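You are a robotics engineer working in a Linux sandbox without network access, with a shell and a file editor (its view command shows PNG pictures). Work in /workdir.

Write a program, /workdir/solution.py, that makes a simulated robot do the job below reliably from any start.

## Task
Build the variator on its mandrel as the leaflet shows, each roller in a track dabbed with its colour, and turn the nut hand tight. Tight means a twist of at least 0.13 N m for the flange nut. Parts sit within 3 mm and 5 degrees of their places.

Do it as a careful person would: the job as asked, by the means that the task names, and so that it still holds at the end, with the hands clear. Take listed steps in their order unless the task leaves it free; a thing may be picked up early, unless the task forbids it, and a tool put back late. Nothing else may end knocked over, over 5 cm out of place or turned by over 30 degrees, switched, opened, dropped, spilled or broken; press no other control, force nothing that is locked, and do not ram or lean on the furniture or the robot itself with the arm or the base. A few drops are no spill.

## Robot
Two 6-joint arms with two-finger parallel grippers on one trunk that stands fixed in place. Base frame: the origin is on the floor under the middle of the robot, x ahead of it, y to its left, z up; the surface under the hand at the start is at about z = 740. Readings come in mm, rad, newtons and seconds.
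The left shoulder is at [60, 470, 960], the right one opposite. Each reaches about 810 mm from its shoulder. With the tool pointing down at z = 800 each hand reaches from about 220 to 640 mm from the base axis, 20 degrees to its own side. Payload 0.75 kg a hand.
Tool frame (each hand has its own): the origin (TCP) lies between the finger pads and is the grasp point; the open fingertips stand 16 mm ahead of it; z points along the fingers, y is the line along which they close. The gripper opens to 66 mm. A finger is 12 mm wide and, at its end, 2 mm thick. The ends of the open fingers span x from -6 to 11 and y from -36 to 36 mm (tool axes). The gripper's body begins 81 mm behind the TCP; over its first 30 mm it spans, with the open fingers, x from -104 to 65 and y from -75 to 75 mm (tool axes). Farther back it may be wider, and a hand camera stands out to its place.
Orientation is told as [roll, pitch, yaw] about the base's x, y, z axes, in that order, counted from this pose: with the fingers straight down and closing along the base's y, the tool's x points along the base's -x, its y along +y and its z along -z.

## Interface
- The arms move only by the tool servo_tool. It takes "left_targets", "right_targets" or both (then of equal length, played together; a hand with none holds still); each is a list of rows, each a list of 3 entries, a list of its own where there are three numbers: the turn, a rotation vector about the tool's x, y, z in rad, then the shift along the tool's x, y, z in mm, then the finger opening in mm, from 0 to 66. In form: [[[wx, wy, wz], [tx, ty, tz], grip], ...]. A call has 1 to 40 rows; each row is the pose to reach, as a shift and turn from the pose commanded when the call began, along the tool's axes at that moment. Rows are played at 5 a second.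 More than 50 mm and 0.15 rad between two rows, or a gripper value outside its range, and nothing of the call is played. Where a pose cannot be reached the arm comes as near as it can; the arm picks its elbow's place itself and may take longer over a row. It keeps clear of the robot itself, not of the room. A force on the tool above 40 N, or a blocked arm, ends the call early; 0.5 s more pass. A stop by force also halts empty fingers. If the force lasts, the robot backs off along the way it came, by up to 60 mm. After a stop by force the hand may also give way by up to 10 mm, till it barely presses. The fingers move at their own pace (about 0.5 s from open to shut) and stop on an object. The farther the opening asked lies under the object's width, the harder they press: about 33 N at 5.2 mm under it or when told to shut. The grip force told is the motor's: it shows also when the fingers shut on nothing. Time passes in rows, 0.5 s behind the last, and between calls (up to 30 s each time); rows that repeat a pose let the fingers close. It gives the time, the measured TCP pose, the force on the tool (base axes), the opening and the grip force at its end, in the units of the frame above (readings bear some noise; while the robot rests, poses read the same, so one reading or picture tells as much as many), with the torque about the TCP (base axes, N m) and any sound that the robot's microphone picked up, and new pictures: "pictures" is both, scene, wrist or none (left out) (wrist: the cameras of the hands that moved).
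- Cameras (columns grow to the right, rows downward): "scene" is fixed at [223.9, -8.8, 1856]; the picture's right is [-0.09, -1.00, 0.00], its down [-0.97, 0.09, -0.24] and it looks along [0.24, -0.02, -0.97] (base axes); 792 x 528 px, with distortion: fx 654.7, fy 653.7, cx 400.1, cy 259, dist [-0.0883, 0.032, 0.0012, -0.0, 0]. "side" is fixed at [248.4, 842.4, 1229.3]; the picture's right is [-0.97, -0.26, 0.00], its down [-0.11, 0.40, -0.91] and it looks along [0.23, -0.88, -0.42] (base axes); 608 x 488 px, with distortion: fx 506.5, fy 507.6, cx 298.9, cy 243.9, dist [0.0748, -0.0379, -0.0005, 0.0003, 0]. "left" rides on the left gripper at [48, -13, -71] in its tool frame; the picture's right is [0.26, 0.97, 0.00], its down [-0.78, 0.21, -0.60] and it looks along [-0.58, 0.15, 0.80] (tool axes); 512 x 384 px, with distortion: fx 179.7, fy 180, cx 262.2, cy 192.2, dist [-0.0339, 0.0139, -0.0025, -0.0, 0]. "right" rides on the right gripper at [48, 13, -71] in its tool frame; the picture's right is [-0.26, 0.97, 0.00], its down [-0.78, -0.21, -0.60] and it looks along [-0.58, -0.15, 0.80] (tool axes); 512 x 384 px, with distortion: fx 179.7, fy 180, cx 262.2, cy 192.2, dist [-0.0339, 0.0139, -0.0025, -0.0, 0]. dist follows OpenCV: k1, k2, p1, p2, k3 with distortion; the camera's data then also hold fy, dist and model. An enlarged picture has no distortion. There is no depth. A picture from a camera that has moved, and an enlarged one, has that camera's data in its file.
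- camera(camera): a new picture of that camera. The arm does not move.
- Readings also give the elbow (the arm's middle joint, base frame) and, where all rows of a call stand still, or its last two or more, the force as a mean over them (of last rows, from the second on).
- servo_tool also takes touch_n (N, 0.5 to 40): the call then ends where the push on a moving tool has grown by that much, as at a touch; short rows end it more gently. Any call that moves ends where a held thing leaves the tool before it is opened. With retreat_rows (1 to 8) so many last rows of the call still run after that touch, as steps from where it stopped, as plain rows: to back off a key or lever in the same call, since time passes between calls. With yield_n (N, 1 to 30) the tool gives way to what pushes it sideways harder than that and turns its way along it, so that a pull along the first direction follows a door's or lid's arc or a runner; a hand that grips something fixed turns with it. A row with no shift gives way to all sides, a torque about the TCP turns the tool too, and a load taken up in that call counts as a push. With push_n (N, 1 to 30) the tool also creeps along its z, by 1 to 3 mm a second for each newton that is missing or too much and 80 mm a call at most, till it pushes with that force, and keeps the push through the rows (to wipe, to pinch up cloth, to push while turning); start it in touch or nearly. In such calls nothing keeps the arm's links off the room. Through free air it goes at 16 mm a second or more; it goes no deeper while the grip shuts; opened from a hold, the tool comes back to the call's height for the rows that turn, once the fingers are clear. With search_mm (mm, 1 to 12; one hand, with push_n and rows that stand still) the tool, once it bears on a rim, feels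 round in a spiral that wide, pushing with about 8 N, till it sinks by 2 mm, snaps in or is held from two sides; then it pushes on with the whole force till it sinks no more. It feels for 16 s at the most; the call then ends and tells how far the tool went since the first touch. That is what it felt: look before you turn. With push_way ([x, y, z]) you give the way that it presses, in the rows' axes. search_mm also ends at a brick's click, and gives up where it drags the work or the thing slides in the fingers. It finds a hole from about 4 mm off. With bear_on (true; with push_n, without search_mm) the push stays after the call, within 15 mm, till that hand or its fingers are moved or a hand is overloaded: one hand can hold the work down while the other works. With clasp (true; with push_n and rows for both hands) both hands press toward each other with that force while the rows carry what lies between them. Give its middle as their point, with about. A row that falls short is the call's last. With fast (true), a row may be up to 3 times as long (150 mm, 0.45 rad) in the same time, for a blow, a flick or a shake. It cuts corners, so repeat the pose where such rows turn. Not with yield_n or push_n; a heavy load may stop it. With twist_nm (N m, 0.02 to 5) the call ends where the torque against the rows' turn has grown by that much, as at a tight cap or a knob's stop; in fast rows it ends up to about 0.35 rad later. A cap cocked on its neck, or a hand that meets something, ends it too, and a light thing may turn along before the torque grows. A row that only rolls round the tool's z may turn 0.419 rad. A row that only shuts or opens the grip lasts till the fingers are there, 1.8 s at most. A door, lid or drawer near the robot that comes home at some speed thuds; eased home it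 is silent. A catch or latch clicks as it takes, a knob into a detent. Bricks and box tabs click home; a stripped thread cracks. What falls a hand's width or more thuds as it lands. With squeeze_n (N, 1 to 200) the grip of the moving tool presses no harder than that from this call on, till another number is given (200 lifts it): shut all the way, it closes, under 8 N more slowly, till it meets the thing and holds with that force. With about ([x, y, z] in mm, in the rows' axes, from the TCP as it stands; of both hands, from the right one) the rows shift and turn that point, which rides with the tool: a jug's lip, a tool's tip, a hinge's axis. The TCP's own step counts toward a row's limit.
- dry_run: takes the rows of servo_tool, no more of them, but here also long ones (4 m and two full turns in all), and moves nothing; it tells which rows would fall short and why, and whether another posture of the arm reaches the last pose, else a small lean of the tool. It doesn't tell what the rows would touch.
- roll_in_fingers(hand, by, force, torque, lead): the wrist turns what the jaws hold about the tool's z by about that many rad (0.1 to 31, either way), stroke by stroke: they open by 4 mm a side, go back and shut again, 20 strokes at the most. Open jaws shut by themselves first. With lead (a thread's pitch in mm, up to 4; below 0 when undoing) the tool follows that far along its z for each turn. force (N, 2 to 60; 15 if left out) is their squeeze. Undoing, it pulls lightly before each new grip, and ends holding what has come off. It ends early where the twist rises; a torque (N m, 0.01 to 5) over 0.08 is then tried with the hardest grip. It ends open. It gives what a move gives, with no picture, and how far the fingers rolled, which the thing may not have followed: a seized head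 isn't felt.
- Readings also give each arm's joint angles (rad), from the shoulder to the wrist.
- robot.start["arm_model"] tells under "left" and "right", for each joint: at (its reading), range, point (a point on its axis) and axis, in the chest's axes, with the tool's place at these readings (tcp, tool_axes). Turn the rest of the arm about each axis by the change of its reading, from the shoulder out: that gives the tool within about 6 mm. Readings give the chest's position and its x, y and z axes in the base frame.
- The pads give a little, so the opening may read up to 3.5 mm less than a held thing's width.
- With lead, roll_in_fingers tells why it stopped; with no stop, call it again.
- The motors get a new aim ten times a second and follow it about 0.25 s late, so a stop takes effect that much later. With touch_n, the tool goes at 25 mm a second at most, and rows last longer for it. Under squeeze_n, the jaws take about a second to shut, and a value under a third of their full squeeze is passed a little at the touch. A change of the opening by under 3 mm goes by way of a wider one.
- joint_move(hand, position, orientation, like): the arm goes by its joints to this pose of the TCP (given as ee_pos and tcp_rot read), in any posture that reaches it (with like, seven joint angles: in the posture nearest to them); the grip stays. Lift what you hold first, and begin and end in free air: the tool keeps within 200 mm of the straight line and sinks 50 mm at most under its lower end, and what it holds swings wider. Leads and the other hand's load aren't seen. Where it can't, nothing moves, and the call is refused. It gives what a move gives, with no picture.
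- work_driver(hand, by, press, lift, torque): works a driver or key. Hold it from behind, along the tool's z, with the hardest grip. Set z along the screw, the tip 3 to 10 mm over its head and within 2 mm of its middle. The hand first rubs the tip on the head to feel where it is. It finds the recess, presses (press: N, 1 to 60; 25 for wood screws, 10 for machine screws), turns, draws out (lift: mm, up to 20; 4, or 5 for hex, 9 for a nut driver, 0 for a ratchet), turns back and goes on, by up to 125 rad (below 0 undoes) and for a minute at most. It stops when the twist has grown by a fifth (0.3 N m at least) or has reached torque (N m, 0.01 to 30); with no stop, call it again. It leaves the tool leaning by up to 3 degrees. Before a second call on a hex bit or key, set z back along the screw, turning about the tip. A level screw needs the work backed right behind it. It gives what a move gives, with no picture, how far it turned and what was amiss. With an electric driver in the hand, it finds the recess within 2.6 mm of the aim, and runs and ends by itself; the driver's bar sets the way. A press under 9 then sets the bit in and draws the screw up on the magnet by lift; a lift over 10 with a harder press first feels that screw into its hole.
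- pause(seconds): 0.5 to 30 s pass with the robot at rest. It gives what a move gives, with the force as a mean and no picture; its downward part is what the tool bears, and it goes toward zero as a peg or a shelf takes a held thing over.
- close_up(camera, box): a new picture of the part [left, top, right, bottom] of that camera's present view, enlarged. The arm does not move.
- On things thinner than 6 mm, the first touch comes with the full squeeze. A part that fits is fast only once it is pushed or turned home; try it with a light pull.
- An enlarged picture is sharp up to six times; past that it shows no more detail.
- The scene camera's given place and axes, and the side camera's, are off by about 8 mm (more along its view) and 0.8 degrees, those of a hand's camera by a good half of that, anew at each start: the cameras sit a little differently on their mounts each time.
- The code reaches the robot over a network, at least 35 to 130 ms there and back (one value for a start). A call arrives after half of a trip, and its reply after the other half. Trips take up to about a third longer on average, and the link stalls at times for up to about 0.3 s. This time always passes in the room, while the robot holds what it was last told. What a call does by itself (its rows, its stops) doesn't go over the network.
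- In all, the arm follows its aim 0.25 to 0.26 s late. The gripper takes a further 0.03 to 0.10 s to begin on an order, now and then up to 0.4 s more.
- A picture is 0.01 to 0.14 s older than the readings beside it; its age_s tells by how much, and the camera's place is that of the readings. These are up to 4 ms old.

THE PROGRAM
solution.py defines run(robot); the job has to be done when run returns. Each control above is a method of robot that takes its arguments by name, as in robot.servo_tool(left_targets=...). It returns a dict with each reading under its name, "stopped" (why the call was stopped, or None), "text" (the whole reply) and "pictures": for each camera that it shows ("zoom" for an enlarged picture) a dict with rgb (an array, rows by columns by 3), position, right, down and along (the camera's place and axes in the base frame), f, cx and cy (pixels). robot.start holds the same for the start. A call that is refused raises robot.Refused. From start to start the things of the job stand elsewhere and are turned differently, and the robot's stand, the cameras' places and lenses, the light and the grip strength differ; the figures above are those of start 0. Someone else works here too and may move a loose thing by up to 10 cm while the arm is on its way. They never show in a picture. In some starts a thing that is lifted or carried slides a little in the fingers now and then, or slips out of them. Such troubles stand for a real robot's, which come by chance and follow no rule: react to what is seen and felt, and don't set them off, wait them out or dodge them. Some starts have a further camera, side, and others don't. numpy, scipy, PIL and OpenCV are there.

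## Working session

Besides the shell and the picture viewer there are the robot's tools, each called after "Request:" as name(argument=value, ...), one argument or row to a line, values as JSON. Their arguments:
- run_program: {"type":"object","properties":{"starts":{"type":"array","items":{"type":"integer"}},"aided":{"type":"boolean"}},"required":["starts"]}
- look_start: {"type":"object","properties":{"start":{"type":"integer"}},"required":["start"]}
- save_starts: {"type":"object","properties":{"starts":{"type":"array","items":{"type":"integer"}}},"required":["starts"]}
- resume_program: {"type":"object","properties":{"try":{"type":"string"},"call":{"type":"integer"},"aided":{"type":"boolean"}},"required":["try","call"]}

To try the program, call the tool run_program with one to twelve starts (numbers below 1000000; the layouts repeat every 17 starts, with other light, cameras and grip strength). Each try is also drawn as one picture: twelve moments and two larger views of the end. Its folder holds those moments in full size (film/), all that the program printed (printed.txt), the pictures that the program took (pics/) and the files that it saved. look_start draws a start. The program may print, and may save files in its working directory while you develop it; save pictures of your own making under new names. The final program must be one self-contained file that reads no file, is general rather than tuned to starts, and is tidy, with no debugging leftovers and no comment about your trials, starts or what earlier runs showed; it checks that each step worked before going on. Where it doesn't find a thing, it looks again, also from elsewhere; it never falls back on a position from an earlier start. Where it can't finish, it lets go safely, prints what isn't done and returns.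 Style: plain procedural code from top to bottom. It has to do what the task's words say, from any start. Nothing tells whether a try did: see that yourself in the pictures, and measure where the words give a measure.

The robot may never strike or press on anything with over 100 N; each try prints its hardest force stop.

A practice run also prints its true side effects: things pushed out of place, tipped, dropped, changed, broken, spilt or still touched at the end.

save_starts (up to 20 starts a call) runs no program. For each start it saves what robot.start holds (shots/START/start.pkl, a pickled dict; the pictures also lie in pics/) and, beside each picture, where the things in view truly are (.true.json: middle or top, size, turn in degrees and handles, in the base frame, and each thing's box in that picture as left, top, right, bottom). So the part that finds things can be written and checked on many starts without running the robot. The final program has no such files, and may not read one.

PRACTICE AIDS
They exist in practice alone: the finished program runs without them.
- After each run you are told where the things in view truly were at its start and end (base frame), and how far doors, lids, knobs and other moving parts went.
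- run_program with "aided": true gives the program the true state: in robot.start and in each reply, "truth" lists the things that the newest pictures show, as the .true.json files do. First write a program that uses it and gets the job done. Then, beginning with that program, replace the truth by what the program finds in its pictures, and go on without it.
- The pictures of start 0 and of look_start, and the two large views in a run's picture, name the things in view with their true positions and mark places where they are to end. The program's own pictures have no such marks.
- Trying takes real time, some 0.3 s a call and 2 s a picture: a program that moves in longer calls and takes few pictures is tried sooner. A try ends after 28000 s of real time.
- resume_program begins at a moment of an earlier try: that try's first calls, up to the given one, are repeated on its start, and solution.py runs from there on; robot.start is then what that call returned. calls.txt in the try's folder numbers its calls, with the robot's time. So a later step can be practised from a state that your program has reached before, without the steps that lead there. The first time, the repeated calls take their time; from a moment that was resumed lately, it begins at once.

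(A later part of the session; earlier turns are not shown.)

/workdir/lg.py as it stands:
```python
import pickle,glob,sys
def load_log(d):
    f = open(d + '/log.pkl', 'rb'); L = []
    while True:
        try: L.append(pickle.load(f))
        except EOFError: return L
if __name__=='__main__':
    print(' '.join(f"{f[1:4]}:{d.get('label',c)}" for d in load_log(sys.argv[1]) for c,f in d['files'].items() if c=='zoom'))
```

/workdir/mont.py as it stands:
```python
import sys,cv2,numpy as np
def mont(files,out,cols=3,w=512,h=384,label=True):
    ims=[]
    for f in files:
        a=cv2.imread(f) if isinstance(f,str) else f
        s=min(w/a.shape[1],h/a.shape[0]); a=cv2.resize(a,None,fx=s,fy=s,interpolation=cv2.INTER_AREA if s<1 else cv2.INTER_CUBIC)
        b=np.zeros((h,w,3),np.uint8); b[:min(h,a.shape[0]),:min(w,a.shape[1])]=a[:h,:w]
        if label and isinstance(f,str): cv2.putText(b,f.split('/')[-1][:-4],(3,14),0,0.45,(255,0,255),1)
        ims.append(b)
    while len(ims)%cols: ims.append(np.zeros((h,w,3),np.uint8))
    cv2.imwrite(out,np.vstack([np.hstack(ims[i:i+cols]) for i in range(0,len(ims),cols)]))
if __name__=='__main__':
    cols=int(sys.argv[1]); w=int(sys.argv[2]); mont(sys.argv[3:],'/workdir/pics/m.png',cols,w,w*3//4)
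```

```bash
cd /workdir; cat dev/j_job.py dev/k_run.py dev/z_log.py; cat ys.py; cat nt.py
```

```text
# ---------------------------------------------------------------- turning the nut

PITCH, FLAT = 1.5, np.pi / 3
NUT_HOME, TWIST = 128.5, 0.2


def see_nut(h):
    """Looks how the nut stands on the thread; gives its height on the mandrel."""
    nut = parts_of(NUT)[0]
    v = look(h, middle_of(nut), 24)
    starts = [shifted(nut["T"], z * UP) @ pose(R=rz(a)) for z in (0, 2.5) for a in np.radians([0, -15, 15, 30])]
    score, T = best_fit([v], nut["shape"], starts, others(nut, MANDREL), spread(0.5, 2, 3, 15), share=0.2)
    note("nut", v, [(nut["shape"], T)], score)  #D
    T = alike(NUT, T, nut["T"])
    say("  nut at", (inv(MANDREL["T"]) @ T)[:3, 3], "tilt", np.degrees(T[:2, 2]), "yaw", np.degrees(yaw_of(T)), "believed", np.degrees(yaw_of(nut["T"])))  #D
    if score < 0.4:
        raise Setback("the nut is not to be seen on the thread")
    nut["T"] = pose(np.append(MANDREL["T"][:2, 3], T[2, 3]), rz(yaw_of(T)))
    return T[2, 3] - MANDREL["T"][2, 3]


def swing(h, T, first, last, pace=1.0, **options):
    """Swings the tool along the thread from one angle to another, counted from the pose T."""
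    angles = np.linspace(first, last, int(abs(last - first) / 0.135 / pace) + 2)[1:]
    poses = about_shaft(angles) @ shifted(T, (PITCH * angles / (2 * np.pi))[:, None] * UP)
    return follow(h, list(joints_for(h, poses)), pace=1, **options)


def grasp_nut(h, T, pad, angle):
    """Closes the fingers on the nut's flats at the pose T, coming from where the last stroke has left them."""
    if angle < -0.5:
        go_on(swing(h, T, angle, -0.2))
        go_on(swing(h, T, -0.2, 0))
    for _ in range(3):
        miss = mismatch(here(h), T, pad)
        if np.hypot(*miss[:2]) > 2.2 or abs(miss[2]) > 2 or np.linalg.norm(miss[3:]) > 0.07:
            descend(h, T, pad, 1.6)
        set_fingers(h, 0)
        say("  closed", ARM[h]["width"], mismatch(here(h), T, pad)[:3])  #D
        if 14.5 < ARM[h]["width"] < 18.5:
            return
        set_fingers(h, 35)
        rise(h, 10)
    raise Setback("the fingers did not close on the nut")


def tighten():
    """Runs the nut down stroke by stroke. It is tight when it stands at the foot of the thread and withstands a twist in a further stroke."""
    nut = parts_of(NUT)[0]
    stroke = plan_stroke(nut, SPANNER_GRIPS, -3.3)
    h, grip, end = stroke["hand"], stroke["grip"], stroke["angle"]
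    say("TIGHTEN", h, np.degrees(end), (nut["T"] @ grip["G"])[:3, 2])  #D
    ARM[h]["grip"] = 35
    top = nut["T"] @ grip["G"]
    travel(h, within_reach(h, shifted(top, 35 * UP)))
    see_work(h)
    height, angle, stuck, withstood = see_nut(h), 0, False, 0
    for _ in range(60):
        if W["robot"].t > 2000:  #D
            break  #D
        top = shifted(top, apply(nut["T"] @ grip["G"], grip["pad"]) - apply(top, grip["pad"]))
        start = -((np.arctan2(top[1, 1], top[0, 1]) - yaw_of(nut["T"]) + 0.05) % FLAT) + 0.05
        grasp_nut(h, about_shaft(start) @ top, grip["pad"], angle - start)
        length = 0.45 if stuck else max(start - end, 0.45)
        if height < NUT_HOME + 1.5 and not 0.25 < length % FLAT < 0.8:
            # The nut looks the same after a sixth of a turn, so only such a stroke shows whether it has followed.
            length -= (length - 0.8) % FLAT
        before, yaw = here(h), yaw_of(nut["T"])
        reply = swing(h, before, 0, -length, 0.35 if stuck else 1, twist_nm=TWIST)
        turned = wrap(yaw_of(here(h) @ inv(before)) + 2.5) - 2.5
        say("  turned", np.degrees([start, turned]), reply["stopped"], reply[h + "_ft_force"], reply[h + "_wrist_torque"], ARM[h]["width"])  #D
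        angle = start + turned
        nut["T"] = about_shaft(turned) @ shifted(nut["T"], PITCH * turned / (2 * np.pi) * UP)
        set_fingers(h, 35)
        height = see_nut(h)
        twisted = "torque" in (reply["stopped"] or "")
        withstood = (withstood + 1 + 2 * twisted) * (stuck and abs(wrap(yaw_of(nut["T"]) - yaw, FLAT)) < 0.15)
        stuck = bool(reply["stopped"]) or abs(wrap(yaw_of(nut["T"]) - yaw - turned, FLAT)) > 0.17
        if withstood >= 3 and height < NUT_HOME + 1.5:
            W["tight"] = True
            return rise(h, 60)
        if withstood > 8:
            break
    raise Setback("the nut does not come tight")


# ---------------------------------------------------------------- setbacks

def get_clear():
    """Notes a part that has left the fingers, and draws the hands up."""
    for h in HANDS:
        arm, part = ARM[h], ARM[h]["held"]
        if is_parked(h) and not part:
            continue
        stay(h, 3)
        tips = apply(here(h), [3.7, 0, 15.2])
        on_work = MANDREL["T"] is not None and np.linalg.norm((tips - MANDREL["T"][:3, 3])[:2]) < 25 and tips[2] < TABLE + 138
        if part and arm["width"] < (part["width"] - 2 if on_work else 1.5):
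            part.update(T=None, last=tips)
            arm["held"] = None
            set_fingers(h, part["width"] + 3)
        elif part:
            part["width"] = arm["width"]
        elif arm["grip"] == 0:
            set_fingers(h, arm["width"] + 6)
        follow(h, plumb(h, here(h), np.clip(TABLE + 170 - tips[2], 20, 100))[1:], stride=15)


def find_work():
    """Finds the mandrel anew, near its last place."""
    m, earlier = MANDREL["shape"], []
    for _ in range(4):
        X = MANDREL["T"][:3, 3] + 45 * UP
        v = look(go_to_see(X, 270, earlier, 935), X, 190)
        loaded = [(p["shape"], inv(MANDREL["T"]) @ p["T"]) for p in PARTS if p["seated"]]
        found = search(v, m, [MANDREL["T"] @ pose(R=rz(a)) for a in np.radians(np.arange(-45, 46, 3))], 120, shrink=3)
        score, T = max((best_fit([v], m, [T], [(s, T @ on) for s, on in loaded], spread(5, 0.2, 0.03, 5), share=0.1)
                        for T in [MANDREL["T"]] + [T for _, T in found[:4]]), key=lambda r: r[0])
        note("find work", v, [(m, T)], score)  #D
        if score > 0.5:
            W["work in doubt"] = False
            return move_work(T)
    raise Setback("the mandrel was not found again")


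def find_again(k):
    """Looks for the missing parts of a kind: where they were last, then over the whole table."""
    for part in parts_of(k):
        if part["T"] is None and part["goal"] is not None and np.linalg.norm((part["last"] - MANDREL["T"][:3, 3])[:2]) < 70:
            see_seated(HANDS[int(is_parked("left"))], part, False)
        if part["T"] is None and part["last"] is not None:
            examine(np.append(part["last"][:2], TABLE + 9), 45, [k])
    if is_any(k, *missing_kinds()):
        views = overview()
        find_parts(views, map_of(views))
    if is_any(k, *missing_kinds()):
        raise Setback("the " + k["name"] + " was not found")


# ---------------------------------------------------------------- the job

def advance(k):
    """Does the next thing that brings a part of this kind nearer to its seat."""
    if k is ROLLER and "dabs" not in parts_of(PULLEY)[0]:
        return read_dabs()
    for h in HANDS:
        part = ARM[h]["held"]
        if part:
            leg = dict(cost=np.inf) if "rough" in part["grip"] else plan(part, goals_for(part), (h, part["grip"]))
            say("PUT", k["name"], h, leg.get("home"), leg["cost"], leg.get("lift"), leg.get("release"))  #D
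            if leg["cost"] == np.inf:
                return put_down(h)
            return fit_on(part, leg) if leg["home"] else put_aside(part, leg)
    if is_any(k, *missing_kinds()):
        return find_again(k)
    move = next_move(k)
    say("MOVE", k["name"], move.get("hand"), move["cost"], len(move.get("legs", [])), move.get("opening"))  #D
    if move["cost"] == np.inf:
        raise Setback("no way to take the " + k["name"])
    return spin(move["turn"]) if "turn" in move else pick(move["part"], move)


def build():
    """Seats the parts in the leaflet's order and tightens the nut; after a setback it gets clear and tries anew."""
    setbacks = 0
    for _ in range(150):
        k = next((p["kind"] for p in PARTS if not p["seated"]), None)
        checkpoint(k["name"] if k else "tighten")  #D
        if W["robot"].t > 2000:  #D
            raise Setback("out of time")  #D
        try:
            if W.get("work in doubt"):
                find_work()
            elif k:
                advance(k)
            else:
                return tighten()
        except Setback as setback:
            say("SETBACK", setback)  #D
            setbacks += 1
            if setbacks > 6:  #D
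                raise  #D
            if setbacks > 20:
                raise
            get_clear()
    raise Setback("too many steps")


def withdraw():
    """Puts down what is held and takes the hands away."""
    for _ in range(4):
        try:
            for h in HANDS:
                if ARM[h]["held"]:
                    put_down(h)
            for h in HANDS:
                if not is_parked(h) and not ARM[h]["held"]:
                    carry(h, PARKED[h])
        except Setback:
            get_clear()


def run(robot):
    robot = Logged(robot)  #D
    W["robot"] = robot
    take_in(robot.start)
    for h in HANDS:
        picture = robot.start["pictures"][h]
        W["lens", h] = dict(f=picture["f"], c=np.array([picture["cx"], picture["cy"]]), size=np.array([512, 384]))
        note_mount(h, robot.start)
    try:
        survey()
        checkpoint("survey")  #D
        build()
    except (Setback, robot.Refused) as trouble:
        print("Stopped:", trouble)
        get_clear()
    withdraw()
    undone = [p["kind"]["name"] for p in PARTS if not p["seated"]] + ["tightening the nut"] * (not W.get("tight"))
    print("Not done: " + ", ".join(undone) if undone else "The variator is built and the nut is tight.")


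import pickle, time, os


class Logged:
    def __init__(self, robot):
        self.robot, self.start, self.Refused, self.n, self.calls, self.t = robot, robot.start, robot.Refused, 0, 0, 0
        self.keep('start', {}, robot.start)

    def keep(self, tag, kw, r):
        d = {k: v for k, v in r.items() if k not in ('pictures',)}
        self.t = r.get('time_s', self.t)
        d['pictures'] = {c: {k: v for k, v in p.items() if k != 'rgb'} for c, p in r.get('pictures', {}).items()}
        d.update(tag=tag, args=kw, files={}, call=self.calls, cpu=time.process_time(), wall=time.time())
        for c, p in r.get('pictures', {}).items():
            if c == 'zoom':
                self.n += 1
                d['files'][c] = f = 'v%03d.png' % self.n
                cv2.imwrite(f, p['rgb'][..., ::-1], [cv2.IMWRITE_PNG_COMPRESSION, 1])
                p['n'] = self.n
        pickle.dump(d, open('log.pkl', 'ab'))

    def __getattr__(self, name):
        def call(**kw):
            r = getattr(self.robot, name)(**kw)
            self.calls += 1
            self.keep(name, kw, r)
            return r
        return call


def state():
    return dict(CAL=CAL, ARM={h: dict(a, held=None if a['held'] is None else [p is a['held'] for p in PARTS].index(True)) for h, a in ARM.items()},
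                W={k: v for k, v in W.items() if k != 'robot' and k != 'table'},
                sightings=[dict(s, thing=[t is s['thing'] for t in THINGS].index(True)) for s in SIGHTINGS],
                things=[{k: v for k, v in t.items() if k not in ('shape', 'kind', 'views')} for t in THINGS])


def restore(s):
    for h in HANDS:
        CAL[h].update(s['CAL'][h]); ARM[h].update(s['ARM'][h])
        if ARM[h]['held'] is not None: ARM[h]['held'] = PARTS[ARM[h]['held']]
    W.update(s['W'])
    for t, u in zip(THINGS, s['things']): t.update(u)
    SIGHTINGS[:] = [dict(u, thing=THINGS[u['thing']]) for u in s.get('sightings', [])]
    W['table'] = s.get('table')


def resume(robot, path):
    robot = Logged(robot)
    restore(pickle.load(open(path, 'rb')))
    W['robot'] = robot
    robot.calls = int(path[-8:-4])
    return robot


def say(*a):
    r = W['robot']
    line = ' '.join(np.array2string(np.asarray(x, float), precision=2, suppress_small=True, max_line_width=200) if isinstance(x, (np.ndarray, list, tuple, float, np.floating)) else str(x) for x in a)
    open('trace.txt', 'a').write('%4d %5.0f %s\n' % (r.calls, r.t, line))


def note(tag, v, items, score, **kw):
    r = W['robot']
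    say(tag, 'v%s' % (v or {}).get('n', ''), score)
    if v is not None and 'n' in v:
        pickle.dump(dict(tag=tag, n=v['n'], call=r.calls, score=score, view={k: x for k, x in v.items() if isinstance(k, str) and k not in ('rgb', 'fingers')},
                         items=[([i for i, t in enumerate(THINGS) if t['shape'] is m][0], T) for m, T in items], things=[t['T'] for t in THINGS], **kw), open('notes.pkl', 'ab'))
    elif v is not None:
        cv2.imwrite('map%03d.png' % r.calls, (v['rgb'] // 64).astype(np.uint8)[..., ::-1])


def checkpoint(tag):
    say('CHECKPOINT', tag, 'cpu', time.process_time())
    pickle.dump(dict(state(), table=W.get('table')), open('ck%04d.pkl' % W['robot'].calls, 'wb'))
from nt import *
def yaw_scan(v,m,T,solids,angles,sig=0.8):
    """share of the edges that turn with the part and are found, by yaw"""
    out=[]
    for a in angles:
        G=T@pose(R=rz(a)); X,D=seen_edges(v,m,G,solids)
        tang=np.cross(UP,X); k=(np.linalg.norm(np.cross(tang,D),axis=1)>0.3*np.linalg.norm(tang,axis=1))&(np.abs(np.hypot(X[:,0],X[:,1])-55.4)>0.01)&(np.hypot(X[:,0],X[:,1])>17)
        if k.sum()<5: out.append((0,0)); continue
        u,n,depth=edge_lines(v,apply(G,X[k]),D[k]@G[:3,:3].T)
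        w=match_edges(v,u,n,sig*pixels_per_mm(v,G))[1]
        out.append((w.sum()/(len(w)+10),len(w)))
    return np.array(out)
if __name__=='__main__':
  for r in sys.argv[1].split(','):
    run=rd(r); tag=sys.argv[2]
    for d in load_notes(run):
        if not d['tag'].startswith('work '+tag): continue
        v=view_of(run,d); i,T=d['items'][0]; m=THINGS[i]['shape']
        solids=[(t['shape'],U) for j,(t,U) in enumerate(zip(THINGS,d['things'])) if U is not None and j!=i]
        A=np.arange(-60,60,2.); t=time.process_time(); s=yaw_scan(v,m,T,solids,np.radians(A),0.6); t=time.process_time()-t
        k=s[:,0].argmax(); far=np.abs(wrap(A-A[k],120))>7; k2=np.where(far,s[:,0],0).argmax()
        print(r[-3:],d['call'],d['n'],'sc %.2f'%d['score'],'at0 %.2f'%s[30,0],'best %d %.2f n%d'%(A[k],s[k,0],s[k,1]),'2nd %d %.2f'%(A[k2],s[k2,0]),'med %.2f'%np.median(s[:,0]),'t%.1f'%t)
"""python3 nt.py rundir tagprefix [cols w] [n1,n2..] -> pics/m.png : the notes of a run, with the fitted edges drawn"""
from dv import *
def load_notes(run):
    out=[]; f=open(run+'/notes.pkl','rb')
    while True:
        try: out.append(pickle.load(f))
        except EOFError: return out
def view_of(run,d):
    v=dict(d['view']); rgb=cv2.imread(run+'/v%03d.png'%d['n'])[...,::-1]
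    v['rgb']=make_view(dict(rgb=rgb,f=1,cx=0,cy=0),None)['rgb']; v['sharp']=rgb
    v['fingers']=[(fingers_shape(v['width']),v['tool'],-0.8)]
    return v
def sheet(ims,cols,w,out='/workdir/pics/m.png'):
    h=w*3//4; ims=[cv2.resize(i,(w,h),interpolation=cv2.INTER_AREA) for i in ims]
    ims+=[np.zeros((h,w,3),np.uint8)]*(-len(ims)%cols)
    cv2.imwrite(out,np.vstack([np.hstack(ims[k:k+cols]) for k in range(0,len(ims),cols)]))
def drawn(run,d,marks=True):
    v=view_of(run,d); v['name']=''
    items=[(THINGS[i]['shape'],T) for i,T in d['items']]
    rest=[(t['shape'],T) for t,T in zip(THINGS,d['things']) if T is not None and all(np.linalg.norm(T[:3,3]-U[:3,3])>6 or t['shape'] is not m for m,U in items)]
    im=np.ascontiguousarray(v['sharp'][...,::-1])
    for m,T in items*marks:
        X,D=seen_edges(v,m,T,rest+[it for it in items if it[1] is not T])
        if len(X)==0: continue
        u,n,_=edge_lines(v,apply(T,X),D@T[:3,:3].T); o,w=match_edges(v,u,n,1.0)
        for p,ww in zip(u,w): cv2.circle(im,tuple((p*16).astype(int)),18,(0,255,0) if ww>0.4 else (255,0,255),-1,cv2.LINE_AA,4)
    cv2.putText(im,'%s %d %s %s'%(run.split('start')[-1],d['n'],d['tag'][:22],np.round(np.max(d['score']),2)),(3,22),0,0.8,(0,0,255),2)
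    return im
exec(open('/workdir/dev/z_log.py').read().split('def say')[0])
def rd(run): return sorted(glob.glob('/workdir/runs/*'+run))[-1]
def load_ck(run,k=-1):
    restore(pickle.load(open(sorted(glob.glob(run+'/ck*.pkl'))[k],'rb')))
def log_views(run,ns=None):
    V={}
    for d in load_log(run):
        if d['tag']!='close_up': take_in(d); continue
        n=int(d['files']['zoom'][1:4])
        if ns is None or n in ns:
            p=dict(d['pictures']['zoom'],rgb=cv2.imread(run+'/'+d['files']['zoom'])[...,::-1]); V[n]=dict(hand_view(d['args']['camera'],p),n=n,sharp=p['rgb'],name=str(n))
    return V
SV=[1,2,3,4,*range(8,24),*range(27,39)]
if __name__=='__main__':
    ims=[]
    for run in sys.argv[1].split(','):
        run=sorted(glob.glob('/workdir/runs/*'+run))[-1]
        N=[d for d in load_notes(run) if d['tag'].startswith(sys.argv[2])]
        if len(sys.argv)>5: N=[d for d in N if d['n'] in eval(sys.argv[5]+',')]
        ims+=[drawn(run,d) for d in N]
    print(len(ims)); sheet(ims,int(sys.argv[3]),int(sys.argv[4]))
```

```bash
cd /workdir; nproc; free -m | head -2; grep -h "dabs" runs/0{27,29,30,31}*/trace.txt runs/0{27,29,30,31}*/*/trace.txt 2>/dev/null | head -50; ls runs | tail -14; python3 ys.py start103 sliding | head -60; cat dv.py | head -30
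```

```text
2
               total        used        free      shared  buff/cache   available
Mem:            3984         388        3505          13         358        3596
 181   271 dabs [-1.18  1.   -1.32  0.89 -1.38  0.72]
 255   338 dabs [-1.2   0.79 -1.52  0.8  -1.5   0.91]
 207   280 dabs [-1.43  0.89 -1.47  0.79 -1.43  0.67]
 197   280 dabs [-1.3   0.67 -1.37  0.92 -0.56  0.98]
 239   318 dabs [-1.45  0.94 -1.4   0.67 -1.47  0.95]
 179   260 dabs [-1.42  0.89 -1.39  0.87 -0.93  0.91]
 191   278 dabs [-1.39  0.93 -1.38  0.92 -1.19  0.81]
 186   268 dabs [-1.2   1.07 -1.28  1.   -1.28  0.83]
 181   266 dabs [-1.49  0.88 -1.46  0.88 -1.48  0.77]
 180   259 dabs [-1.43  0.94 -1.45  0.97 -1.13  0.97]
 295   470 dabs [-1.4   0.98 -1.32  1.   -1.17  0.8 ]
 215   330 dabs [ 0.    0.97 -1.24  0.84 -1.2   0.94]
 183   263 dabs [-1.3   0.83 -0.97  0.69 -1.41  0.77]
 188   268 dabs [-1.26  0.88 -1.43  0.77 -1.45  0.61]
 272   360 dabs [-1.31  0.98 -1.28  0.97 -1.1   0.9 ]
 182   269 dabs [-0.76  1.   -1.31  1.02 -1.23  1.05]
 212   290 dabs [-1.11  0.85 -1.51  0.9  -1.52  1.01]
 178   252 dabs [-1.34  0.92 -1.42  0.9  -1.39  0.72]
 193   279 dabs [-1.46  0.9  -1.42  0.86 -1.42  0.8 ]
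 183   261 dabs [-1.29  0.96 -1.31  0.97 -1.04  0.98]
 199   290 dabs [-1.31  1.02 -1.27  1.07 -1.05  0.82]
 287   409 dabs [-1.06  1.05 -0.95  1.   -1.15  0.99]
 244   427 dabs [ 0.88 -0.96  0.86 -1.33  0.69 -1.19]
 185   286 dabs [-1.18  0.99 -1.36  0.86 -1.41  0.69]
 184   270 dabs [-1.33  0.95 -1.29  0.95 -1.13  0.86]
 198   292 dabs [-0.86  0.91 -1.46  0.91 -1.38  0.96]
 292   392 dabs [-1.31  0.7  -1.36  0.93  0.    0.78]
 275   378 dabs [-0.75  0.83 -1.23  0.26 -1.51  0.79]
 243   433 dabs [-1.45  0.85 -1.43  0.9  -1.09  0.87]
 194   266 dabs [-1.39  0.93 -1.43  0.87 -1.44  0.54]
 181   264 dabs [-1.72  0.76 -1.72  0.79 -1.36  0.76]
 193   270 dabs [-1.39  0.   -1.34  0.82 -0.4   0.94]
 240   319 dabs [-1.35  1.01 -1.28  0.74 -1.37  1.03]
030_start97
030_start98
031_start102
031_start103
031_start104
031_start105
031_start106
031_start109
031_start111
031_start112
031_start113
031_start114
031_start116
031_start117
103 244 95 sc 0.65 at0 0.60 best -60 0.74 n464 2nd 0 0.60 med 0.10 t0.5
103 278 102 sc 0.63 at0 0.57 best -60 0.70 n310 2nd 0 0.57 med 0.16 t0.3
103 289 103 sc 0.62 at0 0.56 best -60 0.70 n429 2nd 0 0.56 med 0.12 t0.4
103 320 112 sc 0.71 at0 0.67 best -60 0.75 n468 2nd 0 0.67 med 0.15 t0.4
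103 334 113 sc 0.70 at0 0.66 best -60 0.73 n505 2nd 0 0.66 med 0.14 t0.4
103 338 115 sc 0.58 at0 0.49 best -60 0.66 n418 2nd 0 0.49 med 0.12 t0.4
103 341 117 sc 0.52 at0 0.41 best -60 0.56 n348 2nd 0 0.41 med 0.13 t0.4
103 352 118 sc 0.56 at0 0.43 best -60 0.56 n325 2nd 0 0.43 med 0.13 t0.4
103 383 125 sc 0.61 at0 0.46 best -60 0.66 n246 2nd 0 0.46 med 0.16 t0.4
103 403 126 sc 0.60 at0 0.49 best -60 0.65 n375 2nd 0 0.49 med 0.13 t0.4
103 406 128 sc 0.61 at0 0.49 best -60 0.62 n326 2nd 0 0.49 med 0.10 t0.3
103 428 129 sc 0.39 at0 0.13 best -46 0.35 n311 2nd 14 0.29 med 0.10 t0.3
103 439 130 sc 0.36 at0 0.12 best -40 0.56 n324 2nd 20 0.41 med 0.10 t0.3
103 470 137 sc 0.52 at0 0.23 best -24 0.61 n228 2nd 36 0.45 med 0.18 t0.3
103 489 139 sc 0.32 at0 0.23 best -24 0.42 n136 2nd 36 0.31 med 0.17 t0.3
103 508 141 sc 0.55 at0 0.22 best -20 0.55 n146 2nd 40 0.36 med 0.18 t0.3
103 511 143 sc 0.51 at0 0.19 best -18 0.57 n258 2nd 42 0.45 med 0.16 t0.4
103 533 145 sc 0.55 at0 0.20 best -30 0.60 n184 2nd 30 0.44 med 0.17 t0.3
103 546 147 sc 0.61 at0 0.23 best -36 0.42 n103 2nd 26 0.31 med 0.20 t0.3
103 549 149 sc 0.52 at0 0.19 best -26 0.54 n282 2nd 34 0.43 med 0.16 t0.4
103 562 151 sc 0.55 at0 0.19 best -34 0.52 n175 2nd 26 0.38 med 0.18 t0.3
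103 578 153 sc 0.56 at0 0.18 best -40 0.48 n185 2nd 20 0.37 med 0.18 t0.3
103 597 155 sc 0.59 at0 0.19 best -42 0.57 n142 2nd 18 0.41 med 0.18 t0.3
103 600 157 sc 0.52 at0 0.18 best -36 0.58 n273 2nd 24 0.45 med 0.15 t0.4
103 610 159 sc 0.53 at0 0.19 best -26 0.56 n182 2nd 34 0.39 med 0.15 t0.3
103 613 161 sc 0.52 at0 0.19 best -22 0.55 n226 2nd 38 0.44 med 0.18 t0.3
103 629 163 sc 0.57 at0 0.19 best -32 0.60 n170 2nd 28 0.43 med 0.18 t0.3
103 645 165 sc 0.55 at0 0.17 best -36 0.53 n200 2nd 24 0.41 med 0.18 t0.3
103 648 167 sc 0.50 at0 0.16 best -30 0.57 n252 2nd 30 0.42 med 0.16 t0.3
103 655 169 sc 0.54 at0 0.19 best -36 0.56 n179 2nd 24 0.39 med 0.17 t0.3
103 677 171 sc 0.53 at0 0.15 best -42 0.54 n202 2nd 18 0.40 med 0.17 t0.3
103 699 173 sc 0.55 at0 0.18 best -46 0.58 n192 2nd 14 0.41 med 0.17 t0.3
103 702 175 sc 0.53 at0 0.28 best -56 0.64 n266 2nd 4 0.53 med 0.16 t0.3
103 705 177 sc 0.62 at0 0.50 best -60 0.66 n283 2nd 0 0.50 med 0.16 t0.4
103 728 178 sc 0.59 at0 0.46 best -60 0.60 n389 2nd 0 0.46 med 0.12 t0.4
103 762 187 sc 0.66 at0 0.61 best -60 0.69 n441 2nd 0 0.61 med 0.12 t0.4
103 773 188 sc 0.65 at0 0.58 best -60 0.66 n481 2nd 0 0.58 med 0.13 t0.4
103 776 190 sc 0.61 at0 0.45 best -60 0.62 n251 2nd 0 0.45 med 0.10 t0.4
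103 798 191 sc 0.39 at0 0.12 best -38 0.44 n254 2nd 22 0.27 med 0.11 t0.4
103 821 192 sc 0.38 at0 0.07 best -30 0.40 n240 2nd 30 0.25 med 0.09 t0.4
103 863 200 sc 0.53 at0 0.16 best -28 0.41 n212 2nd 34 0.25 med 0.14 t0.4
103 866 202 sc 0.53 at0 0.20 best -24 0.52 n214 2nd 36 0.35 med 0.15 t0.4
103 876 204 sc 0.55 at0 0.19 best -22 0.45 n168 2nd 38 0.29 med 0.14 t0.3
103 879 206 sc 0.51 at0 0.20 best -24 0.48 n218 2nd 36 0.32 med 0.14 t0.4
103 892 208 sc 0.56 at0 0.21 best -26 0.41 n143 2nd 36 0.27 med 0.16 t0.3
103 908 210 sc 0.54 at0 0.20 best -24 0.39 n183 2nd 38 0.27 med 0.14 t0.3
103 930 212 sc 0.52 at0 0.18 best -24 0.53 n183 2nd 36 0.33 med 0.15 t0.3
103 933 214 sc 0.54 at0 0.18 best -18 0.45 n195 2nd 42 0.29 med 0.16 t0.3
103 955 216 sc 0.55 at0 0.19 best -26 0.48 n154 2nd 34 0.28 med 0.13 t0.3
103 958 218 sc 0.54 at0 0.23 best -20 0.54 n191 2nd 40 0.34 med 0.16 t0.3
103 989 220 sc 0.39 at0 0.10 best -24 0.48 n279 2nd 36 0.35 med 0.10 t0.4
103 997 221 sc 0.35 at0 0.09 best -24 0.36 n301 2nd 36 0.28 med 0.09 t0.4
103 1008 225 sc 0.55 at0 0.23 best -24 0.45 n192 2nd 36 0.28 med 0.16 t0.3
103 1031 227 sc 0.55 at0 0.14 best -38 0.40 n161 2nd 22 0.27 med 0.15 t0.3
103 1047 229 sc 0.56 at0 0.13 best -44 0.55 n139 2nd 16 0.36 med 0.16 t0.3
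103 1050 231 sc 0.51 at0 0.18 best -42 0.59 n223 2nd 18 0.42 med 0.14 t0.4
103 1069 233 sc 0.59 at0 0.20 best -34 0.49 n114 2nd 26 0.32 med 0.16 t0.3
103 1082 235 sc 0.55 at0 0.18 best -36 0.49 n151 2nd 24 0.29 med 0.15 t0.3
103 1092 237 sc 0.53 at0 0.16 best -28 0.43 n174 2nd 32 0.28 med 0.14 t0.3
103 1114 239 sc 0.52 at0 0.18 best -18 0.55 n170 2nd 42 0.33 med 0.15 t0.3
import sys,glob,pickle,time
import numpy as np,cv2
from lg import load_log
from mont import mont
np.set_printoptions(linewidth=200,suppress=True,precision=2)
import os
for f in ('a_base','b_shape','c_fit','e_parts','e_world','d_arm','f_calib','g_move','g_survey','h_find','h_plan','i_do'):
    if os.path.exists(f'/workdir/dev/{f}.py'): exec(compile(open(f'/workdir/dev/{f}.py').read(),f'dev/{f}.py','exec'))
camT=camera_pose
def raw(v): return (v['rgb']//64).astype(np.uint8)
def draw(v,items,scale=1,others=()):
    im=cv2.resize(np.ascontiguousarray(raw(v)[...,::-1]),None,fx=scale,fy=scale,interpolation=cv2.INTER_CUBIC)
    for m,T in items:
        X,D=seen_edges(v,m,T,others)
        if len(X)==0: continue
        u,n,_=edge_lines(v,apply(T,X),D@T[:3,:3].T); o,w=match_edges(v,u,n,1.0)
        for p,ww in zip(u,w): cv2.circle(im,tuple((((p+0.5)*scale-0.5)*16).astype(int)),14,(0,255,0) if ww>0.4 else (255,0,255),-1,cv2.LINE_AA,4)
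    cv2.putText(im,v.get('name',''),(3,14),0,0.5,(0,0,255),1)
    return im
def rundir(s): return glob.glob(f'/workdir/runs/01[34]_start{s}')[0]
def load_survey(s):
    run=rundir(s); L=load_log(run); V={}
    SIGHTINGS.clear()
    for h in HANDS:
        CAL[h].update(error=np.zeros(18), belief=np.diag(ERROR_SPREAD ** -2), expected=np.zeros(18))
        d=[d for d in L if d['tag']=='servo_tool' and h in d['pictures']][0]
        CAL[h]['mount']=inv(pose(d[h+'_ee_pos'],Rotation.from_euler('xyz',d[h+'_tcp_rot']).as_matrix()@DOWN))@camT(d['pictures'][h])
    for d in L:
        if d['tag']=='servo_tool': take_in(d)
        if d['tag']=='close_up':
```

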